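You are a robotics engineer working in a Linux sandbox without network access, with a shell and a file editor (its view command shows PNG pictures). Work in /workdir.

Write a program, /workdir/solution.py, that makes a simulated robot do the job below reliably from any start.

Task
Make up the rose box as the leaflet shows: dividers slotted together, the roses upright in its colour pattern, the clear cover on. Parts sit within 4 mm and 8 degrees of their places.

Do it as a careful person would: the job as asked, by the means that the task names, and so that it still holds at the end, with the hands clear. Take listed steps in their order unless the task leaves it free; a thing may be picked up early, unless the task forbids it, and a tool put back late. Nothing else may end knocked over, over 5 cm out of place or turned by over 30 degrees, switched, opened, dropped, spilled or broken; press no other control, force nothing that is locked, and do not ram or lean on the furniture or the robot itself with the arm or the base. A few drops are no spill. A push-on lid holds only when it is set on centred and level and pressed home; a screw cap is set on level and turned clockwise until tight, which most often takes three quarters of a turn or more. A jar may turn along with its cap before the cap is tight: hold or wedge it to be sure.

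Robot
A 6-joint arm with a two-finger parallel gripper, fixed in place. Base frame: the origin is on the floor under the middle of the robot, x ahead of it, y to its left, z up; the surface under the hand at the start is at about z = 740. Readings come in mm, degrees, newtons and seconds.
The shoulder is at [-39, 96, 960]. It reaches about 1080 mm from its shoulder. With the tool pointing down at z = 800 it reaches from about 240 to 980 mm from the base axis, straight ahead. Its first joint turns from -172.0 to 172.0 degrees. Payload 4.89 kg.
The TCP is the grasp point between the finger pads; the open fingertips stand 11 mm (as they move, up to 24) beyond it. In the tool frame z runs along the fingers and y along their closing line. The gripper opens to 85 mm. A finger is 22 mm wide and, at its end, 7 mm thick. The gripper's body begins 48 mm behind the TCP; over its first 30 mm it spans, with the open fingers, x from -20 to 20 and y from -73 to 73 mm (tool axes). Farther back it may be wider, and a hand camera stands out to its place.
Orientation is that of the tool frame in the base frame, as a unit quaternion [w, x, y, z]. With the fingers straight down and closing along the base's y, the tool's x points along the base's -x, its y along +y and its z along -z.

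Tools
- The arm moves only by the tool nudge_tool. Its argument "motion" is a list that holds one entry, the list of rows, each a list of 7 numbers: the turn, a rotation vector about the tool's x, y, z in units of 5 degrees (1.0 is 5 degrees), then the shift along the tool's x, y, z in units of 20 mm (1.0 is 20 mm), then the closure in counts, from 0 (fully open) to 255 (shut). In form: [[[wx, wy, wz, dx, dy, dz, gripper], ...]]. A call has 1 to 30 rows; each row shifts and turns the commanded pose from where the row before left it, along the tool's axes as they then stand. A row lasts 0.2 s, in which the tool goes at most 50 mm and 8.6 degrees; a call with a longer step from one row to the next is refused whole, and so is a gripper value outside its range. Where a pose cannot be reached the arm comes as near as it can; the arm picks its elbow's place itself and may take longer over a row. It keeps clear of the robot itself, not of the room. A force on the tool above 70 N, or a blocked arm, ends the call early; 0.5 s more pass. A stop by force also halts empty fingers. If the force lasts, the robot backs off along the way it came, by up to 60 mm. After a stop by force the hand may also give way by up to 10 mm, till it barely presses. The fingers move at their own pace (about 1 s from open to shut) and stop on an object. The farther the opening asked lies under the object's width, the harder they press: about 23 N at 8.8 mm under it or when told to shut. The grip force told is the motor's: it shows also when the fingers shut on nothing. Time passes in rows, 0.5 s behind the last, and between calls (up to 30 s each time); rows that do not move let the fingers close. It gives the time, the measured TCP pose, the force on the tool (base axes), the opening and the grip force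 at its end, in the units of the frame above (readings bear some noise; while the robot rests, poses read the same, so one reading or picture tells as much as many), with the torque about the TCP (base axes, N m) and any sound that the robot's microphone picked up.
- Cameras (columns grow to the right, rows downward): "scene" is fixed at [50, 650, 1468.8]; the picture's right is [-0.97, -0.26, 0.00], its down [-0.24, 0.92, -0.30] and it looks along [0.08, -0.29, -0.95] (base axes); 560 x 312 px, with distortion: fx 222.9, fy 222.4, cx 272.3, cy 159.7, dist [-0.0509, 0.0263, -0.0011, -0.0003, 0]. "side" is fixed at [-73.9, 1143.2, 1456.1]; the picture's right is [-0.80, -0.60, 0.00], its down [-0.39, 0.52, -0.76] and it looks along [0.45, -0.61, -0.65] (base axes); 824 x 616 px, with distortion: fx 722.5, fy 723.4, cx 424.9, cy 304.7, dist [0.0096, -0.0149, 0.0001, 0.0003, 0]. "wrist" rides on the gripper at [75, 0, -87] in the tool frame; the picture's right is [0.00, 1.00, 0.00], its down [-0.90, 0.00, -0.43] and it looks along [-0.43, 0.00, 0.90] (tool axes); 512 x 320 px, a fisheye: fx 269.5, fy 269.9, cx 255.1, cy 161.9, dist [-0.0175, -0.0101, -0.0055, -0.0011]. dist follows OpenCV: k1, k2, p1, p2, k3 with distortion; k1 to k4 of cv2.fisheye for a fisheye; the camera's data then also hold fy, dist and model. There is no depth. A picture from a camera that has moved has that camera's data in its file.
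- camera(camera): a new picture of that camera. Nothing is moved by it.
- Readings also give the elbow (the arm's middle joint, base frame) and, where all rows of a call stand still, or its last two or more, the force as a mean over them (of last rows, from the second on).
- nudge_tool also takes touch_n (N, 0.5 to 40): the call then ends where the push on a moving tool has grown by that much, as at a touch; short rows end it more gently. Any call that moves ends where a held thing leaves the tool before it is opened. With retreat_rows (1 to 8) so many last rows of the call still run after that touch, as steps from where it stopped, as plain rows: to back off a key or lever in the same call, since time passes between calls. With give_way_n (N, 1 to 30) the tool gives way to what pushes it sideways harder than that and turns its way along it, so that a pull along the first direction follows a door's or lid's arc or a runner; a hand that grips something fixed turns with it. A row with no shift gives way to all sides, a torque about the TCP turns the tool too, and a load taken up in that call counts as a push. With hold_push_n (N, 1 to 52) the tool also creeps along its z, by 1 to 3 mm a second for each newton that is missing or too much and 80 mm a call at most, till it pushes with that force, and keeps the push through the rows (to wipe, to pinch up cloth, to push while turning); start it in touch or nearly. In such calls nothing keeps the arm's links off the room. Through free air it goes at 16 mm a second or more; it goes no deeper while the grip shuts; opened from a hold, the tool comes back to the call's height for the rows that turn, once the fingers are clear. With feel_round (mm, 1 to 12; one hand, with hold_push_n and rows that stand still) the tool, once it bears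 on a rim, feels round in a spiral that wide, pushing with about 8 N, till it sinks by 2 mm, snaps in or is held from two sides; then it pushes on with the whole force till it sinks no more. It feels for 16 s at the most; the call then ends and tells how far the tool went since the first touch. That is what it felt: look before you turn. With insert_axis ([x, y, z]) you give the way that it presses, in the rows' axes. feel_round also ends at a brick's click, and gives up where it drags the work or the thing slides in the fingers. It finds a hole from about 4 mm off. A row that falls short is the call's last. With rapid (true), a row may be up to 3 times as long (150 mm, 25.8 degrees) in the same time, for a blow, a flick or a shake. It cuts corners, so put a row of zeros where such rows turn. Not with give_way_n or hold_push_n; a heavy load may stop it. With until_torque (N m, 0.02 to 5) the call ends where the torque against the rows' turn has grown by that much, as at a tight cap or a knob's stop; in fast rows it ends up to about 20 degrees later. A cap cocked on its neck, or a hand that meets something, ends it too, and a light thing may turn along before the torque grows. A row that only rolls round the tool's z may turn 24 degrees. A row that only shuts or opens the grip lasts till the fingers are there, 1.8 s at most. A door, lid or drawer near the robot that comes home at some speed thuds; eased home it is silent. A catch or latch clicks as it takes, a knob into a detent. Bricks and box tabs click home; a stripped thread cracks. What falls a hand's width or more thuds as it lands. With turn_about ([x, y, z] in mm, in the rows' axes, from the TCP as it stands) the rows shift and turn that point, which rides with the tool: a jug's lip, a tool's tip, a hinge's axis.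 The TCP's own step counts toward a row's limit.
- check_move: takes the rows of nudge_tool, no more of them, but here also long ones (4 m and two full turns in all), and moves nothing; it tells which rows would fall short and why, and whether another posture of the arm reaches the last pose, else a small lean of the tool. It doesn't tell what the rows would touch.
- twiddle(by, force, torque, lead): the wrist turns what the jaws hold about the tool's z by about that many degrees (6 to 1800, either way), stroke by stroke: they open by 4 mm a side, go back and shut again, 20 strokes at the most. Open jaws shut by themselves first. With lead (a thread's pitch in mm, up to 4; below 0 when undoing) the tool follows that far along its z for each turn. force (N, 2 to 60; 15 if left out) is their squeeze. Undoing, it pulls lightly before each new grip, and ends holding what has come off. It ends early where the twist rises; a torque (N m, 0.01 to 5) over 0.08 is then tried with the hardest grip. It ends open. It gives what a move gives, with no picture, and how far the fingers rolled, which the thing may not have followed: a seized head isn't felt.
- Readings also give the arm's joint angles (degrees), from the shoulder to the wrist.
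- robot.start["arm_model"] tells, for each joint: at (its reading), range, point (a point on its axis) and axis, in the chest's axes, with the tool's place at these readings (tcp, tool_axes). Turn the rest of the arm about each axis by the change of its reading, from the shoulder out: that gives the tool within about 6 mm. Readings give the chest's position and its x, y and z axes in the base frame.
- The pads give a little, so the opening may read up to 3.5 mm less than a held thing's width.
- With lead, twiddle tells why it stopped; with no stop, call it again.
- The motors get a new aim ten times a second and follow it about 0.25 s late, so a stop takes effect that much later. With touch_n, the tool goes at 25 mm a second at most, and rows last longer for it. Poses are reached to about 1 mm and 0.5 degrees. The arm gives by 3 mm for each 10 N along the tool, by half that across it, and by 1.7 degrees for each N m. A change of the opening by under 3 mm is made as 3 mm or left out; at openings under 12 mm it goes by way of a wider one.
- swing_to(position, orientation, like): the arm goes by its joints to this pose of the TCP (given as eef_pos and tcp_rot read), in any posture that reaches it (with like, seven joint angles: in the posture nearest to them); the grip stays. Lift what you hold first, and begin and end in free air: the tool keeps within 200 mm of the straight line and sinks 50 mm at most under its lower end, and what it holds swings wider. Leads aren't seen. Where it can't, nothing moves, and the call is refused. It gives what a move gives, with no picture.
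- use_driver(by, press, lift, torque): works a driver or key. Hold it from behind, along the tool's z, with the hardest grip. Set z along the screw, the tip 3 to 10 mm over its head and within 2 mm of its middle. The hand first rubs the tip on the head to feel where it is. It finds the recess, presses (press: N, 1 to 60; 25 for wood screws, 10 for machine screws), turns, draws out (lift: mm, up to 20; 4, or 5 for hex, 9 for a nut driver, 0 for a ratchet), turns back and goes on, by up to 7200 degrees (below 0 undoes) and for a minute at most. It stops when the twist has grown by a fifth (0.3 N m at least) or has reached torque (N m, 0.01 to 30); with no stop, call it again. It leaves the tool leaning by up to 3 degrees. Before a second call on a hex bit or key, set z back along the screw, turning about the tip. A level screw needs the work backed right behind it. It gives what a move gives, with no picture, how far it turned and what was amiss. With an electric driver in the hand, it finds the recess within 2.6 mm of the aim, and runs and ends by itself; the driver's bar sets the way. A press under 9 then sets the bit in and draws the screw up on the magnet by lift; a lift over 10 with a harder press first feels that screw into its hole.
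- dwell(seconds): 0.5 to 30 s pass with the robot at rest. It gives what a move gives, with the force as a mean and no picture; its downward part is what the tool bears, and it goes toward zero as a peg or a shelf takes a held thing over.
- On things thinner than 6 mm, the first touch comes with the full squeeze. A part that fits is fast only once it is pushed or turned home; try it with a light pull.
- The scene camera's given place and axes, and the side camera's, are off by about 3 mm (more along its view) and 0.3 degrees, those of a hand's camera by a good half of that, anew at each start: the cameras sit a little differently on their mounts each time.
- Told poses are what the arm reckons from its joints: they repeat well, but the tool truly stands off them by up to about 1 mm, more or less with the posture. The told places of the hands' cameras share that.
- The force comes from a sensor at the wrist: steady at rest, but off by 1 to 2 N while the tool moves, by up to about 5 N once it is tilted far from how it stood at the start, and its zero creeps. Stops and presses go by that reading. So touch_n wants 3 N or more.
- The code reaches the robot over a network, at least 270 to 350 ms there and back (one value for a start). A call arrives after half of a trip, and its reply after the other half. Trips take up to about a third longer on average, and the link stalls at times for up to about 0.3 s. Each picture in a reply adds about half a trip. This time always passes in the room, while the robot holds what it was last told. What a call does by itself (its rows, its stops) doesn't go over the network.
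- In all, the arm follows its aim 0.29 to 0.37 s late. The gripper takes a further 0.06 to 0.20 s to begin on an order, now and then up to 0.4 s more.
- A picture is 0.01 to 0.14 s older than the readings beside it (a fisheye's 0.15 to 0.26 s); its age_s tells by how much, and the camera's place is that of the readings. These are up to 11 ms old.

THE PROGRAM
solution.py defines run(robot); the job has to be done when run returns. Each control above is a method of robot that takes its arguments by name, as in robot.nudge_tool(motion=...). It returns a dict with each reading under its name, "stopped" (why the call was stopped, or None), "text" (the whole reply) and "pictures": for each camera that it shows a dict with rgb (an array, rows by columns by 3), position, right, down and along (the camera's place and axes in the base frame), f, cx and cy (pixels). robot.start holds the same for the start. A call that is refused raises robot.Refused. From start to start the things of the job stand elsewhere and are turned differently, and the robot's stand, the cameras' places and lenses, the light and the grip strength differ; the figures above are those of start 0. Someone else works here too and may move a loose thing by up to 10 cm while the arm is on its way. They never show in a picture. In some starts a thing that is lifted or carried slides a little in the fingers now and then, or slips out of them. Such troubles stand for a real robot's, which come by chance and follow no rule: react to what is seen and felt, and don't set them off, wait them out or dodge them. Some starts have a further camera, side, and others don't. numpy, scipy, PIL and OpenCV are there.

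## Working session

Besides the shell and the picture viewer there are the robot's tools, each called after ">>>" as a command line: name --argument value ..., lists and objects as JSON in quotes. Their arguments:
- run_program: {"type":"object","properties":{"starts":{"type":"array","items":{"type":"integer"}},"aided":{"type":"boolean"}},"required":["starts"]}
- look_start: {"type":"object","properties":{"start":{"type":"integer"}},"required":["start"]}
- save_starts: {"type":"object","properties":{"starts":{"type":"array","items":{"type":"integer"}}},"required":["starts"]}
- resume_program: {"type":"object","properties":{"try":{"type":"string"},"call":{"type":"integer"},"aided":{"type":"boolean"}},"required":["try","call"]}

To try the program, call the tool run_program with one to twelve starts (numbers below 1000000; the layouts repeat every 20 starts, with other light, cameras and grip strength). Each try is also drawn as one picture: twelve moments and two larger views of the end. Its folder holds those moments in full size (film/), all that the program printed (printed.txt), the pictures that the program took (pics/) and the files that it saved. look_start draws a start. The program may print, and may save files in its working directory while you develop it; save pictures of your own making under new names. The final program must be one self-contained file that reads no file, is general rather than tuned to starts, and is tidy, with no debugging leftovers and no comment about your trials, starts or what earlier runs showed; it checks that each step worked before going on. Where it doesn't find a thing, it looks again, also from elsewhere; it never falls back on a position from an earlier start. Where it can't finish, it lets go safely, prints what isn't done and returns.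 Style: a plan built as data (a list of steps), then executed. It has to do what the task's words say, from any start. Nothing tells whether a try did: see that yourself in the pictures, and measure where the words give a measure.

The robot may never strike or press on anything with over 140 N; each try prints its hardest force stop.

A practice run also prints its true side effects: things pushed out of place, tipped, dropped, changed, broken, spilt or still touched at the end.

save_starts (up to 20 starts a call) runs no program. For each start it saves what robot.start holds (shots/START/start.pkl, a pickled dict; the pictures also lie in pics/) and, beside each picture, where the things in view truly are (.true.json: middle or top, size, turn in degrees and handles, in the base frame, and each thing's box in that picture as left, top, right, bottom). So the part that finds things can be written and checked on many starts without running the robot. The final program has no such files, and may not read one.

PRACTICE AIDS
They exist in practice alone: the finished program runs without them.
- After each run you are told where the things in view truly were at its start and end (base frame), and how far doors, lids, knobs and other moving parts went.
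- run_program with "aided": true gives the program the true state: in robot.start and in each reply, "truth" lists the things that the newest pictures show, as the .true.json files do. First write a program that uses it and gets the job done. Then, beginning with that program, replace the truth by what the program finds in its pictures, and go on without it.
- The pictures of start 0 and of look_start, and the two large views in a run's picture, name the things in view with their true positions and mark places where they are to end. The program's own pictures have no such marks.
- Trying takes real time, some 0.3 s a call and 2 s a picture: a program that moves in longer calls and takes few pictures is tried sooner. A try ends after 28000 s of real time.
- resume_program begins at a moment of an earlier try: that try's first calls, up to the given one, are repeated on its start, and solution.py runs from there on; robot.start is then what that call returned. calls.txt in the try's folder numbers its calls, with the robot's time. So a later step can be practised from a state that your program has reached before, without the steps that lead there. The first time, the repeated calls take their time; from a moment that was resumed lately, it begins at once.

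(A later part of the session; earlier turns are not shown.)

```bash
cd /workdir && sed -n 304,612p src/3_job.py
```

```text
        arm.move(arm.aim.moved(35 * UP), 10)
        arm.travel(arm.within_reach(grasp.along_with(place.pose(top), slot()._replace(yaw=place.yaw).pose(top + 70))), TRAVEL - 20)
        view = self.measure_box(lambda: grasp.along_with(place.pose(top), slot().shifted(-12).pose(top + 70)), TRAVEL - 20)
        self.check_hold()
        carried = place.pose(top).along_with(grasp, view.pose)
        held, top = carried.place, carried.position[2]
        line = fit_top_edge(view, held, top, (4 - length / 2, DIVIDER_LEAD - 22 - length / 2), 3)
        measured = line and fit_near_end(view, line, length, top, 7)
        note("  held", held, measured)
        if not measured:
            raise Setback("the divider has shifted in the hand")
        measured = measured.shifted(-length / 2, 0, (held.yaw - measured.yaw) / 2).shifted(length / 2)
        self.insert(view.pose.along_with(measured.pose(top), slot().pose(FLOOR + DIVIDER_HEIGHT)), slot(), length)
        box = fit_box(self.look(), self.box, walls=2)
        note("  seated in", box)
        if not box:
            raise Setback("the box isn't where it was")
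        self.let_go()

    def insert(self, seat, slot, length):
        """Dip the near end into the box and slide it up to its wall, then feel each end into its slot."""
        arm, corner, side = self.arm, slot.at(-length / 2, 0, FLOOR), direction(slot.yaw + 90)
        mouth = FLOOR + SLOT_DEPTH[length]

        def pose(z, rise=0.0, near=0.0, far=0.0, gap=0.0):
            """The near end's foot at height `z`, the far end `rise` higher, each so far to the side."""
            tilted = seat.turned(-side, np.degrees(rise / length), corner)
            swung = tilted.turned(UP, np.degrees((far - near) / length), corner)
            return swung.moved(gap * direction(slot.yaw) + near * side + (z - FLOOR) * UP)

        arm.move(pose(RIM + 6, 20, gap=5), 20)
        if arm.move(pose(RIM - 6, 20, gap=5), 3, touch=4):
            raise Setback("the divider met the rim")
        arm.move(pose(RIM - 6, 14, gap=-0.8), 1.5, touch=6)
        for near in NUDGES:
            arm.move(pose(RIM - 6, 0, near, near, -0.4), 3, touch=5)
            if not arm.move(pose(mouth - 7, 10, near, near, 0.2), 3, touch=3.5) and abs(arm.force[2]) < 4:
                break
        else:
            raise Setback("the divider's near end doesn't find its slot")
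        for far in np.add(near, NUDGES):
            if far != near:
                arm.move(pose(mouth - 7, 12, near, far, 0.2), 4)
            arm.move(pose(FLOOR - 2, 0, near, far), 3, touch=5)
            note("  insert", near, far, arm.pose.position - seat.position, arm.force)
            if arm.pose.position[2] < seat.position[2] + 5:
                return
        raise Setback("the divider's far end doesn't find its slot")

    def press_home(self, place, top):
        """Press with the shut fingertips, and give how far above `top` they meet the part."""
        arm = self.arm
        for lean in (0, 8, 16, 24):
            axes = attitude(place.yaw, lean)
            pose = Pose(place.at(z=top + 11 * np.sin(np.radians(lean))) - tip_length(0) * axes[:, 2], axes)
            if arm.reaches(pose):
                break
        arm.opening = 0
        arm.travel(arm.within_reach(pose.moved(32 * UP)), arm.aim.position[2])
        arm.move(pose.moved(-5 * UP), 5, touch=6)
        proud = arm.pose.position[2] - pose.position[2]
        note("  pressed", proud)
        arm.move(arm.aim.moved(30 * UP), 15)
        return proud

    # ---- fallen dividers

    def right_dividers(self):
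        """After a setback, stand any divider that has fallen upright on the mat.

        One that is wedged in among the others waits until those are in the box.
        """
        self.stood = []
        for _ in range(8):
            if not self.stale:
                return
            plates = self.find_plates()
            fallen = sorted((plate for plate in plates if not self.stands_well(plate)), key=lambda plate: plate.pose.axes[2, 2])
            note("plates", [(p.length, self.box.local(p.pose.position), p.pose.position[2], p.pose.axes[2]) for p in fallen], len(plates))
            self.stale = self.right_one(fallen, plates)
            if not self.stale and any(self.in_box(plate.pose.position, 60) for plate in fallen):
                raise Setback("the fallen divider can't be got at")
        raise Setback("the fallen divider doesn't come to stand")

    def find_plates(self):
        """All dividers, however they lie, from views all round."""
        self.survey()
        box = self.box
        views = [self.look_from(camera_pose(box.at(along, across, TRAVEL) - back * direction(box.yaw + by), box.yaw + by))
                 for by, across, back in ((-90, 60, 0), (0, 140, 80), (0, -50, 80), (90, -175, 0), (180, -50, 80))
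                 for along in (300, 150, 0, -150)[::-1 if across in (140, -175) else 1]]
        plates = self.stood + spot_plates(views, box, self.cover, self.stood, self.generator)
        self.roses = [rose for rose in self.roses if rose.colour != "white" or all(
            plate.distance(np.array([*rose.head[:2], plate.pose.position[2]])) > 15 for plate in plates)]
        lone = [plate.pose.place for plate in plates
                if all(other is plate or apart(other.pose.position, plate.pose.position) > 60 for other in plates)]
        self.dividers = [place for place in lone if not self.in_box(place)] + self.dividers
        return plates

    def stands_well(self, plate):
        position = plate.pose.position
        return plate.upright and (not self.in_box(position, 20) or any(
            length == plate.length and apart(position, self.box.at(*slot)) < 9 for _, length, *slot in DIVIDERS))

    def right_one(self, fallen, plates):
        """Bring a fallen plate a step nearer to standing, and tell whether there was a way to."""
        actions = sorted((self.stand_divider, self.lay_on_corner, self.drag_divider), key=lambda action: action == self.vain)
        for plate in fallen:
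            for self.vain in actions:
                if self.vain(plate, self.obstacles(divided=False) + [other for other in plates if other is not plate]):
                    self.vain = None
                    return True
        self.vain = None
        return False

    def best_grasp(self, options, obstacles):
        """Of the options (cost, pose, opening, ...), one that costs little and leaves the hand room, or None."""
        best = (np.inf, None)
        for cost, pose, opening, *rest in sorted(options, key=lambda option: option[0]):
            before = pose.moved(-30 * pose.axes[:, 2])
            if cost < best[0] and pose.axes[2, 2] < -0.45 and self.arm.reaches(pose, before, pose.moved(40 * UP)):
                room = clearances(pose, (opening,), obstacles).min()
                cost += 4 * max(8 - room, 0) + self.generator.uniform(0, 4)
                if room > 2.5 and cost < best[0] and clearances(before, (opening,), obstacles).min() > 2.5:
                    best = cost, (pose, opening, *rest)
        return best[1]

    def grasp_by_faces(self, plate, obstacles):
        """A pose over a plate's top edge, the opening for it, and the pose to which the shutting fingers tip the plate."""
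        options, end = [], plate.length / 2 - 10
        for tip in range(0, 41, 10):
            tipped = max((plate.pose.turned(plate.pose.axes[:, 0], angle, plate.pose.at([0, 0, -DIVIDER_HEIGHT / 2]))
                          for angle in (tip, -tip)), key=lambda pose: pose.axes[2, 2])
            opening, bite = 18 + 2 * DIVIDER_HEIGHT * np.sin(np.radians(tip)), 13 + tip / 5
            for along in np.linspace(-end, end, 21):
                for heading, lean in ((heading, lean) for heading in (0, 180) for lean in (-15, 0, 15, 30)):
                    axes = tipped.axes @ attitude(heading, lean)
                    pose = Pose(tipped.at([along, 0, DIVIDER_HEIGHT / 2 - bite]) - axes[:, 2] * tip_length(DIVIDER_THICKNESS), axes)
                    slant = np.degrees(np.arccos(np.clip(-axes[2, 2], -1, 1)))
                    options.append((0.5 * slant + 0.6 * tip + 0.3 * abs(lean) + abs(along) / 8, pose, opening, tipped))
        return self.best_grasp(options, obstacles + [level_obstacle(MAT), Obstacle(self.box, RIM_HALF, 0, FLOOR)])

    def stand_divider(self, plate, obstacles):
        """Take a plate by its faces and stand it on the mat. Tells whether there was a way to."""
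        arm, way = self.arm, self.grasp_by_faces(plate, obstacles)
        if not way:
            return False
        grasp, opening, tipped = way
        place, along = self.free_place(plate.length, obstacles + self.obstacles()), (grasp.position - tipped.position) @ tipped.axes[:, 0]
        goals = [grasp.along_with(tipped, place.shifted(by=by).pose(MAT + DIVIDER_HEIGHT / 2).varied([0, 0, 0, 0, -along / 40, 0]))
                 for by in (0, 180)]
        goal = arm.within_reach(max(goals, key=lambda goal: (arm.reaches(goal), -abs(arm.posture(goal)[1]))))
        note("  stand", along, opening, np.degrees(np.arccos(-grasp.axes[2, 2])), place)
        arm.opening = opening
        arm.travel(grasp.moved(-30 * grasp.axes[:, 2]))
        self.take(grasp, 20, 0, lambda: 1.2 < arm.width < 5)
        self.check_hold()
        arm.move(arm.within_reach(arm.aim.moved(40 * UP)), 8)
        arm.travel(arm.within_reach(goal.moved(25 * UP)), COVER_TRAVEL, 25)
        arm.move(goal.moved(-14 * UP), 3, touch=7)
        self.let_go()
        seen = self.measure_divider(place, plate.length)
        if seen and apart(seen, place) < 40:
            self.stood.append(Plate(seen.pose(MAT + DIVIDER_HEIGHT / 2), plate.length))
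        return True

    def grasp_by_edges(self, plate, obstacles):
        """A pose across a plate that lies rather flat, and the opening for it."""
        face = plate.pose.varied([0, 0, 0, -90 * np.sign(plate.pose.axes[2, 1]), 0, 0])
        slope = np.degrees(np.arctan2(face.axes[2, 1], face.axes[2, 2]))
        eased = slope if abs(slope) < 12 else slope / 2
        face, options = face.varied([0, 0, 0, -eased, 0, 0]), []
        depth = 4.5 + DIVIDER_HEIGHT / 2 * abs(np.sin(np.radians(eased)))
        for along in np.linspace(-0.45, 0.45, 19) * plate.length if abs(slope) < 50 else ():
            for heading, lean in ((heading, lean) for heading in (0, 180) for lean in (0, 12, 24)):
                axes = face.axes @ attitude(heading, lean)
                pose = Pose(face.at([along, 0, -depth]) - axes[:, 2] * tip_length(DIVIDER_HEIGHT), axes)
                options.append((lean + abs(along) / 4 + abs(self.arm.posture(pose)[1]) / 30, pose, DIVIDER_HEIGHT + 9))
        return self.best_grasp(options, obstacles)

    def lay_on_corner(self, plate, obstacles):
        """Take a flat plate by its edges and lay it over a corner of the box, where its faces can be gripped."""
        arm, way = self.arm, self.grasp_by_edges(plate, obstacles)
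        if not way:
            return False
        (grasp, opening), goals = way, []
        for a, b in ((1, 1), (-1, 1), (1, -1), (-1, -1)):
            corner = self.box.shifted(a * RIM_HALF[0], b * RIM_HALF[1], bearing([a, b])).shifted(-26)
            normal, outward = np.sign(plate.pose.axes[2, 1]) * UP, direction(corner.yaw)
            laid = Plate(Pose(corner.at(z=RIM + 1.5), np.stack([np.cross(normal, outward), normal, outward], 1)), plate.length)
            goal, onward = grasp.along_with(plate.pose, laid.pose), self.grasp_by_faces(laid, obstacles)
            outline = laid.pose.moved(4 * UP).at(block_points(laid.block, 8))
            if onward and arm.reaches(goal, goal.moved(30 * UP)) and min(thing.distance(outline).min() for thing in obstacles) > 2:
                goals.append((onward[0].axes[2, 2], a, b, goal))
        note("  corners", [goal[:3] for goal in goals])
        if not goals:
            return False
        goal = min(goals)[-1]
        arm.opening = opening
        arm.travel(grasp.moved(-30 * grasp.axes[:, 2]))
        if arm.move(grasp, 2.5, touch=3):
            grasp = arm.pose.moved(0.7 * UP)
        self.take(grasp, opening, DIVIDER_HEIGHT - 5, lambda: abs(arm.width - DIVIDER_HEIGHT) < 3)
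        self.check_hold()
        arm.move(arm.within_reach(arm.aim.moved(40 * UP)), 8)
        arm.travel(goal.moved(20 * UP), TRAVEL, 25)
        arm.move(goal.moved(-2 * UP), 2.5, touch=3)
        self.let_go()
        return True

    def drag_divider(self, plate, obstacles):
        """Put the fingertips on a plate that can't be gripped and drag it to where it has more room."""
        arm, place, points = self.arm, plate.pose.place, plate.pose.at(block_points(plate.block, 6))

        def crowding(shift):
            room = [np.min([thing.distance(points + part * shift) for thing in obstacles], 0) for part in (0.3, 0.65, 1)]
            goal = plate._replace(pose=plate.pose.moved(shift))
            astray = max(abs(self.box.local(goal.pose.position)[1] - 20) - 140, 0)
            free = self.grasp_by_faces(goal, obstacles) or self.grasp_by_edges(goal, obstacles)
            return np.mean(np.maximum(12 - np.array(room), 0) ** 3) + astray / 2 + self.generator.uniform(0, 2) - 100 * bool(free)

        ways = [(0, 45), (180, 45)] + [(90, 18), (-90, 18)] * int(abs(plate.pose.axes[2, 2]) < 0.3)
        shift = min((length * direction(place.yaw + by) for by, length in ways), key=crowding)
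        options = []
        for along, up in ((along, up) for along in (0, -20, 20, -45, 45) for up in (0, -8, 8)):
            for heading, lean in ((place.yaw + by, lean) for by in (0, 180) for lean in (0, 20)):
                axes = attitude(heading, lean)
                pose = Pose(plate.pose.at([along, 0, up]) + (1.5 + lean / 5) * UP - axes[:, 2] * tip_length(0), axes)
                if arm.reaches(pose.moved(shift)) and clearances(pose.moved(shift), (0,), obstacles).min() > 1:
                    options.append((lean + abs(along) / 5 + abs(up) / 2 + abs(arm.posture(pose)[1]) / 30, pose, 0))
        way = self.best_grasp(options, obstacles)
        if not way:
            return False
        pose, arm.opening = way
        note("  drag", pose.position, self.box.local(self.box.at() + shift))
        arm.travel(pose.moved(35 * UP))
        arm.move(pose.moved(-6 * UP), 3, touch=3)
        arm.drag(shift, 4)
        arm.rise(TRAVEL, 15)
        return True

    # ---- the roses

    def rose_grip(self, head, lean, bite, obstacles):
        """The reachable pose at an upright rose that leaves the fingers the most room, or None."""
        arm, best = self.arm, (-np.inf, None)
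        for by in range(0, 360, 15):
            pose = rose_pose(head, attitude(self.box.yaw + by, lean), bite)
            if arm.reaches(pose, pose.moved(45 * UP)):
                room = clearances(pose, ROSE_OPENINGS, obstacles)
                merit = np.minimum(room, 9).sum() - abs(wrap(pose.heading - arm.outward(head))) / 150
                if room.min() > 1.5 and merit > best[0]:
                    best = merit, pose
        return best[1]

    def measure_rose(self, guess):
        """Measure a rose from above and from aside; None if none of its colour is there."""
        for _ in range(3):
            above = self.look_down_on(guess.head, TRAVEL - 25)
            seen = spot_roses(above)
            self.roses = [rose for rose in self.roses if apart(rose.head, guess.head) > 30
                          and all(apart(rose.head, other.head) > 30 for other in seen)]
            self.roses += [rose for rose in seen if self.on_bench(rose.head) and not self.in_filled_cell(rose.head)]
            like = [rose for rose in self.roses if rose.colour == guess.colour
                    and any(rose is other for other in seen) and apart(rose.head, guess.head) < 120]
            if not like:
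                return None
            rose = min(like, key=lambda rose: apart(rose.head, guess.head))
            if apart(rose.head, guess.head) < 20:
                poses = [above.pose.moved(60 * direction(above.pose.heading + by)) for by in (180, -90, 90)]
                aside = self.look_from(self.arm.first_in_reach(poses), TRAVEL - 25)
                second = fit_head(aside, rose.colour, rose.head)
                if second is not None:
                    head, miss = cross_sights([above, aside], [rose.head, second])
                    note("  rose", rose.colour, rose.head, head, miss)
                    if miss < 2 and TABLE + 12 < head[2] < RIM + 50:
                        return Rose(rose.colour, head, fit_axis([above, aside], head))
            guess = rose
        return None

    def in_filled_cell(self, point):
        return any(apart(point, self.box.at(*cell)) < 20 for cell in self.filled)

    def find_rose(self, colour):
        """A loose rose of this colour; one that has fallen into the box goes first."""
        tried = []
        while True:
            guesses = [rose for rose in self.roses if rose.colour == colour and not self.in_filled_cell(rose.head)
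                       and all(apart(rose.head, point) > 20 for point in tried)]
            if not guesses:
                return None
            guess = min(guesses, key=lambda rose: apart(rose.head, self.box))
            tried.append(guess.head)
            rose = self.measure_rose(guess)
            if rose:
                return rose

    def take_rose(self, rose, pose):
        arm, in_hand = self.arm, (rose.head - pose.position) @ pose.axes

        def check():
            view = self.look()
            return heart(view, is_petal(view, rose.colour), view.pose.at(in_hand)) > 0.8

        arm.opening = ROSE_OPEN
        arm.travel(pose.moved(38 * (UP - pose.axes[2, 1] * pose.axes[:, 1])), TRAVEL - 25)
        self.take(pose, ROSE_OPEN - 2, ROSE_GRIP - 2 * self.firmer, check)
        self.roses = [other for other in self.roses if apart(other.head, rose.head) > 28]
        self.firmer = True
```

```bash
cd /workdir && cat src/2_see.py
```

```text
# ---------------------------------------------------------------- colours

def channels(view, sigma=0.8):
    return np.moveaxis(blurred(view.rgb, sigma) + 4, -1, 0)


def is_blue(view):
    r, g, b = channels(view)
    return (b > 1.4 * r) & (b > 1.1 * g) & (b > 30)


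def is_mat(view):
    r, g, b = channels(view, 1.2)
    return (g > 1.22 * r) & (g > 1.04 * b) & (b > 0.6 * g)


def is_cream(view):
    r, g, b = channels(view)
    mat = is_mat(view)
    return (r > 1.05 * b) & (r > g) & (r < 1.3 * g) & (b > 0.62 * g) & (g > 1.45 * np.median(g[mat] if mat.any() else g))


def is_grey(view):
    r, g, b = channels(view, 1.2)
    return (np.abs(r / g - 0.97) < 0.11) & (np.abs(b / g - 1.02) < 0.09) & (g > 35)


def is_cup(view):
    r, g, b = channels(view)
    return (g > 1.4 * r) & (g > 2 * b)


def is_petal(view, colour):
    """White petals, or else red and pink ones alike."""
    r, g, b = channels(view)
    if colour == "white":
        return (r > 1.07 * b + 2) & (r > 0.98 * g) & (r < 1.3 * g + 3) & (b > 0.58 * g) & (g > 25)
    return (r > np.minimum(1.5 * g, g + 50)) & (r > 1.15 * b) & (b > 0.9 * g - 3) & (r > 18)


def is_ground(view):
    return is_mat(view) | is_grey(view) | is_blue(view)


def is_yellow(view):
    r, g, b = channels(view)
    return (g > 1.75 * b) & (r > g) & (r < 1.75 * g) & (g > 35)


def measure_tint(views):
    """The colour cast of the hand's camera, from the grey table top."""
    grey = np.median(np.concatenate([view.rgb[is_grey(view)] for view in views]), 0)
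    return grey / grey.mean()


def yellowness(view):
    r, g, b = np.moveaxis(view.rgb, -1, 0)
    return np.maximum(np.minimum(r, 1.25 * g) - b - 10, 0)


# ---------------------------------------------------------------- the box

def rim_lines(box):
    a, b = RIM_HALF
    return ([Band(box.at(6 - a, s * b, RIM), box.at(a - 6, s * b, RIM)) for s in (-1, 1)]
            + [Band(box.at(s * a, 6 - b, RIM), box.at(s * a, b - 6, RIM)) for s in (-1, 1)])


def spot_box(views, centre):
    """Roughly where blue patches of the box's size lie within green, the likeliest first."""
    grid, found = Grid(centre, 1100, 6), []
    for view in views:
        points = grid.at((MAT + RIM) / 2)
        blue = cv2.morphologyEx(np.uint8(view.sample(is_blue(view), points) > 0.5), cv2.MORPH_OPEN, np.ones((3, 3)))
        green = view.sample(is_mat(view), points)
        count, labels, stats, _ = cv2.connectedComponentsWithStats(blue)
        for label in range(1, count):
            share = stats[label, cv2.CC_STAT_AREA] * grid.cell ** 2 / (4 * RIM_HALF[0] * RIM_HALF[1])
            if 0.2 < share < 2.5:
                patch = np.uint8(labels == label)
                ring = cv2.dilate(patch, np.ones((13, 13))) > patch
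                found.append((green[ring].mean() * min(share, 1), grid.xy[patch > 0].mean(0)))
    return [point for score, point in sorted(found, key=lambda entry: -entry[0]) if score > 0.04]


def search_box(view, centre):
    """The box's place from its bright rim, anywhere near a point."""
    grid = Grid(centre, 300, 2.0)
    light = view.rgb.mean(2)
    ridge = cv2.morphologyEx(blurred(light, 0.6), cv2.MORPH_TOPHAT, np.ones((5, 5))) / (light + 20)
    ridge = np.minimum(ridge, 0.15) * is_blue(view)
    ridge = blurred(view.sample(ridge, grid.at(RIM)), 1.2)

    def outline(along, across):
        return np.abs(np.maximum(np.abs(along) - RIM_HALF[0], np.abs(across) - RIM_HALF[1])) < 1.5

    return grid.best_match(ridge, 150, outline, np.arange(0, 180, 2.0))[1]


def fit_box(view, guess, walls=3):
    """The box's place near a guess, or None where the view doesn't show so many walls there."""
    values, support = fit_bands([view], [view.rgb.mean(2)], lambda v: rim_lines(Place(*v)), guess, WALL,
                                (5, 2, 1.2), [20, 20, 10])
    if min(support[:2].max(), support[2:].max()) >= 4 * walls and np.sum(support >= 8) >= walls:
        return Place(*values)
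    return None


def fit_mount(views, guess):
    """The box's place together with the error of the hand's camera on its mount, or None."""
    def remount(values):
        for view in views:
            view.remount(values[3:])

    values, support = fit_bands(views, [view.rgb.mean(2) for view in views], lambda v: rim_lines(Place(*v[:3])),
                                [*guess, *np.zeros(6)], WALL, (6, 2.5, 1.2), [30, 30, 10, 2, 2, 2, 0.1, 0.1, 0.1], remount)
    return (Place(*values[:3]), values[3:]) if np.sort(support)[1] >= 12 * len(views) else None


# ---------------------------------------------------------------- the dividers

Blob = namedtuple("Blob", "place length width")


def spot_dividers(view):
    """Long, cream patches on the mat: single upright dividers, or several that hide each other."""
    grid, found = Grid(view.position, 400, 1.0), []
    points = grid.at(MAT + DIVIDER_HEIGHT)
    along, across = grid.stencil(6, view.pose.heading)
    cream = np.uint8(view.sample(is_cream(view) * view.clear, points) > 0.5)
    cream = cv2.morphologyEx(cream, cv2.MORPH_CLOSE, np.uint8((np.abs(across) < 0.75) & (np.abs(along) < 6.1)))
    green = view.sample(is_mat(view), points)
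    count, labels, stats, _ = cv2.connectedComponentsWithStats(cream)
    for label in np.flatnonzero(stats[1:, cv2.CC_STAT_AREA] > 200) + 1:
        patch = np.uint8(labels == label)
        (x, y), sizes, yaw = cv2.minAreaRect(np.float32(grid.xy[patch > 0]))
        ring = cv2.dilate(patch, np.ones((61, 61))) > patch
        if 90 < max(sizes) < LONG + 40 and min(sizes) < 160 and green[ring].mean() > 0.08:
            found.append(Blob(Place(x, y, yaw if sizes[0] > sizes[1] else yaw + 90), max(sizes), min(sizes)))
    return found


def fit_top_edge(view, guess, top, reach, leeway):
    """The line of a divider's top edge over the stretch `reach`; its place along it is kept."""
    def lines(values):
        place = guess.shifted(0, *values)
        return [Band(place.at(reach[0], 0, top), place.at(reach[1], 0, top))]

    values, support = fit_bands([view], [view.rgb[..., 0]], lines, [0, 0], DIVIDER_THICKNESS, (leeway, 1.5), [20, 10])
    return guess.shifted(0, *values) if support[0] >= 0.5 * (reach[1] - reach[0]) / 4 else None


def edge_profile(view, place, top, steps):
    """The brightness along a divider's top edge, as a share of the usual."""
    points = place.at(0, 0, top) + steps[:, None, None] * direction(place.yaw) \
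        + np.array([-0.5, 0, 0.5])[:, None] * direction(place.yaw + 90)
    seen = view.sample(np.ones(view.rgb.shape[:2]), points).min(1) > 0.99
    profile = view.sample(view.rgb[..., 0], points).mean(1)
    return profile / max(np.percentile(profile, 80), 1), seen


def fit_near_end(view, place, length, top, leeway):
    """The divider's place from the end that points against its yaw, or None."""
    steps = np.arange(-leeway - 4, leeway + 12, 0.1) - length / 2
    profile, seen = edge_profile(view, place, top, steps)
    slope = gaussian_filter1d(profile, 5, order=1) * 10 * (gaussian_filter1d(seen * 1.0, 5) > 0.99)
    strong = np.flatnonzero(slope > max(0.7 * slope.max(), 0.08))
    if not len(strong):
        return None
    last = strong[strong > strong[-1] - 15]
    return place.shifted(steps[last[slope[last].argmax()]] + length / 2)


def board_votes(view, box, cover):
    """Above 0 where a picture shows a divider's board, below 0 where it shows the ground, 0 where it can't tell."""
    r, g, b = channels(view, 0.5)
    (u, v), height = np.add(RIM_HALF, WALL / 2), (FLOOR, RIM)
    walls = view.outline(box.pose(), *[((-u, u), sorted((s * v, s * (v - WALL))), height) for s in (-1, 1)],
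                         *[(sorted((s * u, s * (u - WALL))), (-v, v), height) for s in (-1, 1)])
    inside = view.outline(box.pose(RIM), ((-u, u), (-v, v), (0, 0))) > 0
    tan = np.where(inside, b < 1.35 * r, (r > 1.08 * b) & (r > g) & (g > 20)) & (r < 1.36 * g) & (b > 0.48 * g)
    ground, petals = (r < 1.08 * g) & ~tan & ~is_cup(view) & (walls == 0), is_petal(view, "red")
    beside_ground, beside_petals = (cv2.dilate(np.uint8(mask), np.ones((5, 5))) > 0 for mask in (ground, petals))
    fringe = tan & beside_ground & (r < 0.6 * cv2.dilate(r, np.ones((5, 5))))
    on_table = view.outline(box.pose(MAT), ((-600, 600), (BACK, FRONT), (0, 0)))
    if cover:
        on_table *= 1 - view.outline(cover.pose(MAT), [(-half, half) for half in COVER_HALF] + [(0, COVER_HEIGHT)])
    return (on_table * (tan & ~fringe & ~beside_petals) - 2 * (ground | fringe) - 0.2 * (petals & ~tan)) * view.clear


def guess_plates(worth, corner, cell, generator, count=40000):
    """The poses at which a short divider covers the most worth in a block of cells: any, then upright ones."""
    hull = np.argwhere(worth >= 3) * cell + corner
    a, b = hull[generator.integers(len(hull), size=(2, 5 * count))]
    keep = np.flatnonzero(np.abs(np.linalg.norm(a - b, axis=1) - 0.65 * SHORT) < 0.35 * SHORT)[:count]
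    probes = np.array([[x, 0, z] for x in np.linspace(-0.47, 0.47, 12) * SHORT for z in (-13, 0, 13)])
    for free in (1, 0):
        middles = (a + b)[keep] / 2 * [1, 1, free] + (1 - free) * (MAT + FLOOR + DIVIDER_HEIGHT) / 2 * UP
        along = (b - a)[keep] * [1, 1, free] + 1e-6
        normal = np.cross(generator.normal(size=along.shape) * free + UP, along)
        axes = np.stack([along, normal, np.cross(along, normal)], -1)
        axes /= np.linalg.norm(axes, axis=1, keepdims=True)
        cells = (np.round((middles + axes @ probe - corner) / cell).astype(int) for probe in probes)
        score = sum(worth[tuple(np.clip(at, 0, np.array(worth.shape) - 1).T)] for at in cells)
        for _ in range(2 if free else 4):
            best = score.argmax()
            yield Pose(middles[best], axes[best])
            score[np.linalg.norm((middles - middles[best]) @ axes[best] / [60, 9, 9], axis=1) < 1] = -999


def spot_plates(views, box, cover, known, generator):
    """The dividers in the views besides the known ones, however they lie.

    Each in turn is fitted to the board that those before it leave unexplained. One that is still
    missing then may stand hidden at the edge of a fallen one.
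    """
    boards, frame = [np.float32(board_votes(view, box, cover)) for view in views], box.pose()
    low, cell, worth = np.array([-400, BACK, TABLE]), 3.0, np.zeros((294, 127, 34), np.int16)
    cells = np.argwhere(worth == 0).astype(np.int16)

    def count(votes, test):
        """For each of the cells, the number of views whose vote passes the test."""
        votes = [cv2.dilate(vote, np.ones((3, 3))) for vote in votes]
        parts = (frame.at(low + cell * part) for part in np.array_split(cells, 30))
        return np.concatenate([sum(test(view.sample(vote, part)) for view, vote in zip(views, votes)) for part in parts])

    def unexplained(plates):
        return [np.where(sum(view.outline(plate.pose, plate.block) for plate in known + plates), np.minimum(board, 0), board)
                for view, board in zip(views, boards)]

    def fit(votes, guess, slack, rounds, free=False):
        """The merit of the best plate near a guess, and that plate; an upright one stays so unless it is free."""
        pose, total, share = match_shape(views, [(patches(guess.block, 9), [blurred(vote, 0.7) for vote in votes])], guess.pose,
                                         [slack, 2, *((2, 12, 2) if free or not guess.upright else (0, 0, 0)), 1.5], rounds, 150)
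        possible = pose.at(block_points(guess.block, LONG))[:, 2].min() > TABLE - 2 and box.local(pose.position)[1] > BACK + 10
        return total * abs(share) * possible, guess._replace(pose=pose)

    worth.flat = -np.minimum(count(boards, lambda vote: vote < -1), 3)
    cells = cells[worth.ravel() == 0]
    u, v, z = (low + cell * cells).T
    cells = cells[(np.abs(np.maximum(np.abs(u) - RIM_HALF[0], np.abs(v) - RIM_HALF[1])) > 8) | (z > RIM - 6)]
    plates = []
    while left := Counter({LONG: 2, SHORT: 3}) - Counter(plate.length for plate in known + plates):
        votes = unexplained(plates)
        worth[tuple(cells.T)] = np.minimum(count(votes, lambda vote: vote > 0.3), 5)
        if np.sum(worth >= 3) < 100:
            break
        _, best = max((fit(votes, Plate(Pose(frame.at(guess.position), frame.axes @ guess.axes), SHORT), 8, 8)
                        for guess in guess_plates(worth, low, cell, generator)), key=itemgetter(0))
        merit, plate = max((fit(votes, best._replace(length=length), 20, 12) for length in left), key=itemgetter(0))
        note("   plate", merit, 0, plate.length, box.local(plate.pose.position), plate.pose.position[2])
        if merit < (1500 if plate.upright else 2500):
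            break
        plates.append(plate)
    for index in [*range(len(plates))] * 2:
        _, plates[index] = fit(unexplained(plates[:index] + plates[index + 1:]), plates[index], 3, 12, free=True)
    edges = [Place(*plate.pose.at([0, 0, side * (DIVIDER_HEIGHT / 2 - 2)])[:2], plate.pose.place.yaw).pose(MAT + DIVIDER_HEIGHT / 2)
             for plate in plates if not plate.upright for side in (-1, 1)]
    hidden = [fit(boards, Plate(pose, length), 0, 0) for pose in edges for length in left
              if all(plate.distance(pose.position) > 8 for plate in plates if plate.upright)]
    note("   hidden", left, [(m, box.local(p.pose.position)) for m, p in hidden])
    plates = [right_way_up(views, plate) for plate in plates]
    return plates + [plate for merit, plate in sorted(hidden, key=itemgetter(0))[-1:] if merit > 500]


def right_way_up(views, plate):
    """The plate with its z to the edge that belongs on top, which the notches tell where it lies rather flat."""
    places, side = NOTCHES[plate.length]
    steps = np.arange(-9, 9.5)

    def evidence(candidate):
        if abs(candidate.pose.axes[2, 2]) > 0.75:
            return candidate.pose.axes[2, 2]
        points = candidate.pose.at([[[x + step, 0, side * z] for x in places for z in (6, 9, 12)] for step in steps])
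        profile = 0.0
        for view in views:
            sight = view.position - plate.pose.position
            shown = (view.sample(view.clear, points) > 0.9).all(0)
            light = np.log(view.sample(view.rgb[..., 0], points) + 10)
            profile += (light * shown).sum(1) * (sight @ plate.pose.axes[:, 1] / (sight @ sight)) ** 2
        note("   notch", 1e4 * np.max(np.minimum(profile[:-10], profile[10:]) - profile[5:-5]))
        return np.max(np.minimum(profile[:-10], profile[10:]) - profile[5:-5])

    return max(plate, plate.turned_over(), key=evidence)


# ---------------------------------------------------------------- the roses

Rose = namedtuple("Rose", "colour head axis")


def across_sight(view, point):
    """Two unit vectors that span the plane across the line of sight to a point."""
    sight = (point - view.position) / np.linalg.norm(point - view.position)
    first = np.cross(sight, view.axes[1])
    return np.array([first, np.cross(sight, first)]) / np.linalg.norm(first)


def fit_head(view, colour, point):
    """The middle of the head seen about `point`, at the height of that point, or None."""
    petals, height = blurred(is_petal(view, colour), 0.7), point[2]
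    angles, radii = np.radians(np.arange(0, 360, 6)), np.arange(0, 34, 0.25)
    spokes = np.stack([np.cos(angles), np.sin(angles)], -1)
    for _ in range(4):
        plane = across_sight(view, point)
        points = point + radii[None, :, None] * (spokes @ plane)[:, None]
        inside = gaussian_filter1d(view.sample(petals, points), 4, axis=1) > 0.5
        ends = np.cumsum(np.where(inside, 1.0, -2.0), 1).argmax(1)
        seen = view.sample(view.clear, points)[np.arange(len(ends)), np.minimum(ends + 6, len(radii) - 1)] > 0.9
        edge = (spokes * radii[ends, None])[seen & (ends > 8) & (ends < len(radii) - 6)]
        if len(edge) < 30:
            return None
        fit = least_squares(lambda v: np.linalg.norm(edge - v[:2], axis=1) - v[2], [0, 0, HEAD_RADIUS],
                            loss="cauchy", f_scale=1.5)
        sight = point + fit.x[:2] @ plane - view.position
        point = view.position + sight * (height - view.position[2]) / sight[2]
    return point if np.sum(np.abs(fit.fun) < 3) >= 36 and 14 < fit.x[2] < 29 else None


def heart(view, image, point):
    """The mean of an image over the middle of a head at `point`."""
    disc = np.array([radius * direction(angle)[:2] for radius in (4, 9, 13) for angle in range(0, 360, 15)])
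    return view.sample(image, point + disc @ across_sight(view, point)).mean(0)


def upright_rose(view, head):
    red, green, blue = heart(view, view.rgb, head)
    return Rose("red" if green + blue < 0.22 * red else "pink" if red + blue > 2.33 * green else "white", head, UP)


def fit_in_cell(view, middle):
    """The rose that stands in the cell about `middle`, or None."""
    grid = Grid(middle, 34, 0.5)
    disc = np.float32(np.hypot(*grid.stencil(HEAD_RADIUS, 0)) < HEAD_RADIUS)
    for colour in ("white", "red"):
        petals = view.sample(is_petal(view, colour), grid.at(middle[2] + 3))
        share = cv2.filter2D(petals, -1, disc / disc.sum(), borderType=cv2.BORDER_CONSTANT)
        if share.max() > 0.94:
            return upright_rose(view, np.array([*grid.xy[share > share.max() - 0.004].mean(0), middle[2]]))
    return None


def spot_roses(view):
    """The roses that a view shows steeply from above, taken to stand upright on the mat."""
    grid, found = Grid(view.position, 260, 2.0), []
    points = grid.at(MAT + HEAD_HEIGHT)
    steep = np.linalg.norm(grid.xy - view.position[:2], axis=-1) < view.position[2] - MAT - HEAD_HEIGHT
    radius = np.hypot(*grid.stencil(34, 0))

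    def mean(image, inner, outer):
        kernel = np.float32((radius >= inner) & (radius <= outer))
        return cv2.filter2D(view.sample(image, points), -1, kernel / kernel.sum())

    framed = mean(is_ground(view) | is_cup(view), 24, 33) > 0.25 * mean(view.clear, 24, 33)
    for colour in ("white", "red"):
        petals = is_petal(view, colour) * view.clear
        merit = mean(petals, 0, 21) - mean(petals, 25, 31)
        peaks = (merit == cv2.dilate(merit, np.uint8(radius < 25))) & (merit > 0.25) & (mean(petals, 0, 9) > 0.85)
        for peak in zip(*np.nonzero(peaks & steep & framed)):
            head = fit_head(view, colour, points[peak])
            if head is not None and all(apart(head, other.head) > 15 for other in found):
                found.append(upright_rose(view, head))
    return found


def cross_sights(views, points):
    """The point nearest to the lines of sight to the given points, and how far it misses them."""
    sights = [(point - view.position) / np.linalg.norm(point - view.position) for view, point in zip(views, points)]
    normals = [np.eye(3) - np.outer(sight, sight) for sight in sights]
    point = np.linalg.solve(sum(normals), sum(normal @ view.position for normal, view in zip(normals, views)))
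    return point, max(np.linalg.norm(normal @ (point - view.position)) for normal, view in zip(normals, views))


def rose_votes(view, colour):
    """The votes of a picture for the head of a rose of this colour, and those for its cup."""
    r, g, b = channels(view, 1.5) - 4
    cup, white, tinted = is_cup(view), is_petal(view, "white"), is_petal(view, "red")
    head = white if colour == "white" else tinted & ((g + b < 0.2 * r + 2) == (colour == "red"))
    against = np.where(white | tinted, 0.3, 1.0) * ~(head | cup)
    return [blurred((part - against) * view.clear, 1.0) for part in (head, cup)]


@cache
def rose_shapes():
    """The head and the cup, from the middle of the head."""
    angles, (foot, brim) = np.linspace(0, np.pi, 9), CUP_RADII
    return (turned_patches(HEAD_RADIUS * np.sin(angles), 1 - 19 * np.cos(angles)),
            turned_patches([0, foot / 2, *np.linspace(foot, brim, 4), brim / 2, 0],
                           CUP_HEIGHT * np.clip(np.arange(-2, 6) / 3, 0, 1) - HEAD_HEIGHT))


def match_rose(views, guess):
    """The rose about a guess, however it is tilted, or None."""
    parts = list(zip(rose_shapes(), zip(*(rose_votes(view, guess.colour) for view in views))))
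    starts = [np.eye(3)] + [turn(direction(azimuth), 75) for azimuth in range(0, 360, 60)]
    rough = max((match_shape(views, parts, Pose(guess.head, axes), [4, 4, 4, 20, 20, 0], 4, 100) for axes in starts),
                key=itemgetter(1))
    pose, _, share = match_shape(views, parts, rough[0], [4, 4, 4, 10, 10, 0], 10, 150)
    note("   rose match", pose.position, np.degrees(np.arccos(pose.axes[2, 2])), bearing(pose.axes[:, 2]), share)
    return Rose(guess.colour, pose.position, pose.axes[:, 2]) if share > 0.6 else None


def spot_heads(views, centre):
    """The roses whose heads show in several views at one point, at whatever height."""
    grid, heights, found = Grid(centre, 330, 3.0), np.arange(MAT + HEAD_RADIUS, RIM + 65, 5), []
    disc = np.float32(np.hypot(*grid.stencil(18, 0)) < 18)
    colours = ("white", "pink", "red")
    shares, counts = np.zeros((len(heights), *grid.xy.shape[:2], 3)), np.zeros((len(heights), *grid.xy.shape[:2], 1))
    for view in views:
        votes = np.dstack([view.clear, *(rose_votes(view, colour)[0] for colour in colours)])
        off = np.linalg.norm(grid.xy - view.position[:2], axis=-1, keepdims=True)
        for level, z in enumerate(heights):
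            means = cv2.filter2D(view.sample(votes, grid.at(z)), -1, disc / disc.sum())
            shown = (means[..., :1] > 0.9) & (off < 1.1 * (view.position[2] - z))
            shares[level] += means[..., 1:] * shown
            counts[level] += shown
    shares /= np.maximum(counts, 2.5)
    while shares.max() > 0.75:
        level, row, column, colour = np.unravel_index(shares.argmax(), shares.shape)
        found.append(Rose(colours[colour], grid.at(heights[level])[row, column], UP))
        shares[:, np.linalg.norm(grid.xy - grid.xy[row, column], axis=-1) < 32, colour] = 0
    return found


# ---------------------------------------------------------------- the cover

BOW_BLOCK = ((-BOW / 2, BOW / 2), (-KNOT / 2, KNOT / 2), (0, BOW_HEIGHT))


@cache
def ribbon_shape():
    """The bow and the ribbon on the cover's top, from the middle of that."""
    (a, b), strip = COVER_HALF, (-RIBBON / 2, RIBBON / 2)
    blocks = [BOW_BLOCK]
    for s in (-1, 1):
        blocks += [(sorted((s * BOW / 2, s * a)), strip, (0, 0)), (strip, sorted((s * KNOT / 2, s * b)), (0, 0))]
    return np.concatenate([patches(block, 6) for block in blocks])


def ribbon_bands(cover):
    """The ribbon's four arms on the top, then its four ends on the walls."""
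    x, y, z = cover.axes.T
    arms = [(s * x, BOW / 2, COVER_HALF[0]) for s in (-1, 1)] + [(s * y, KNOT / 2, COVER_HALF[1]) for s in (-1, 1)]
    return ([Band(cover.position + way * (inner + 10), cover.position + way * (outer - 6), z) for way, inner, outer in arms]
            + [Band(cover.position + way * outer - 8 * z, cover.position + way * outer - (COVER_HEIGHT - 8) * z, way)
               for way, _, outer in arms])


def search_cover(views, centre, half):
    """The cover's place from the cross of its ribbon, or None."""
    grid = Grid(centre, half, 3.0)
    points = grid.at(MAT + COVER_HEIGHT)
    yellow = np.max([view.sample(is_yellow(view) * view.clear, points) for view in views], 0)

    def cross(along, across):
        off_arms = [np.abs(side) + 99 * (np.abs(length) > limit)
                    for length, side, limit in ((along, across, COVER_HALF[0]), (across, along, COVER_HALF[1]))]
        off = np.minimum(*off_arms)
        bow = (np.abs(along) < BOW / 2) & (np.abs(across) < KNOT / 2 + 2)
        return np.where(bow | (off < RIBBON / 2), 1.0, -0.5 * ((off > 20) & (off < 30)))

    score, place = grid.best_match(yellow, 130, cross, np.arange(0, 180, 3.0))
    return place if score > 0.3 else None


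def match_cover(views, guess):
    """Roughly the pose of the cover's top about a guess, however it is tilted, or None."""
    votes = [blurred((2.0 * is_yellow(view) - 1) * view.clear, 1.5) for view in views]
    pose, _, share = match_shape(views, [(ribbon_shape(), votes)], guess, [12, 12, 20, 10, 10, 6])
    note("   cover match", share)
    return pose if share > 0.3 else None


def fit_cover(views, guess):
    """The pose of the middle of the cover's top, within some mm of a guess, or None."""
    images = [np.where(view.clear > view.outline(guess, BOW_BLOCK), yellowness(view), np.nan) for view in views]
    values, support = fit_bands(views, images, lambda v: ribbon_bands(guess.varied(v)), np.zeros(6), RIBBON,
                                (6, 3, 2), [4, 4, 4, 2, 2, 2])
    note("   cover fit", values, support)
    return guess.varied(values) if min(support[:2].sum(), support[2:4].sum()) >= 6 else None
```

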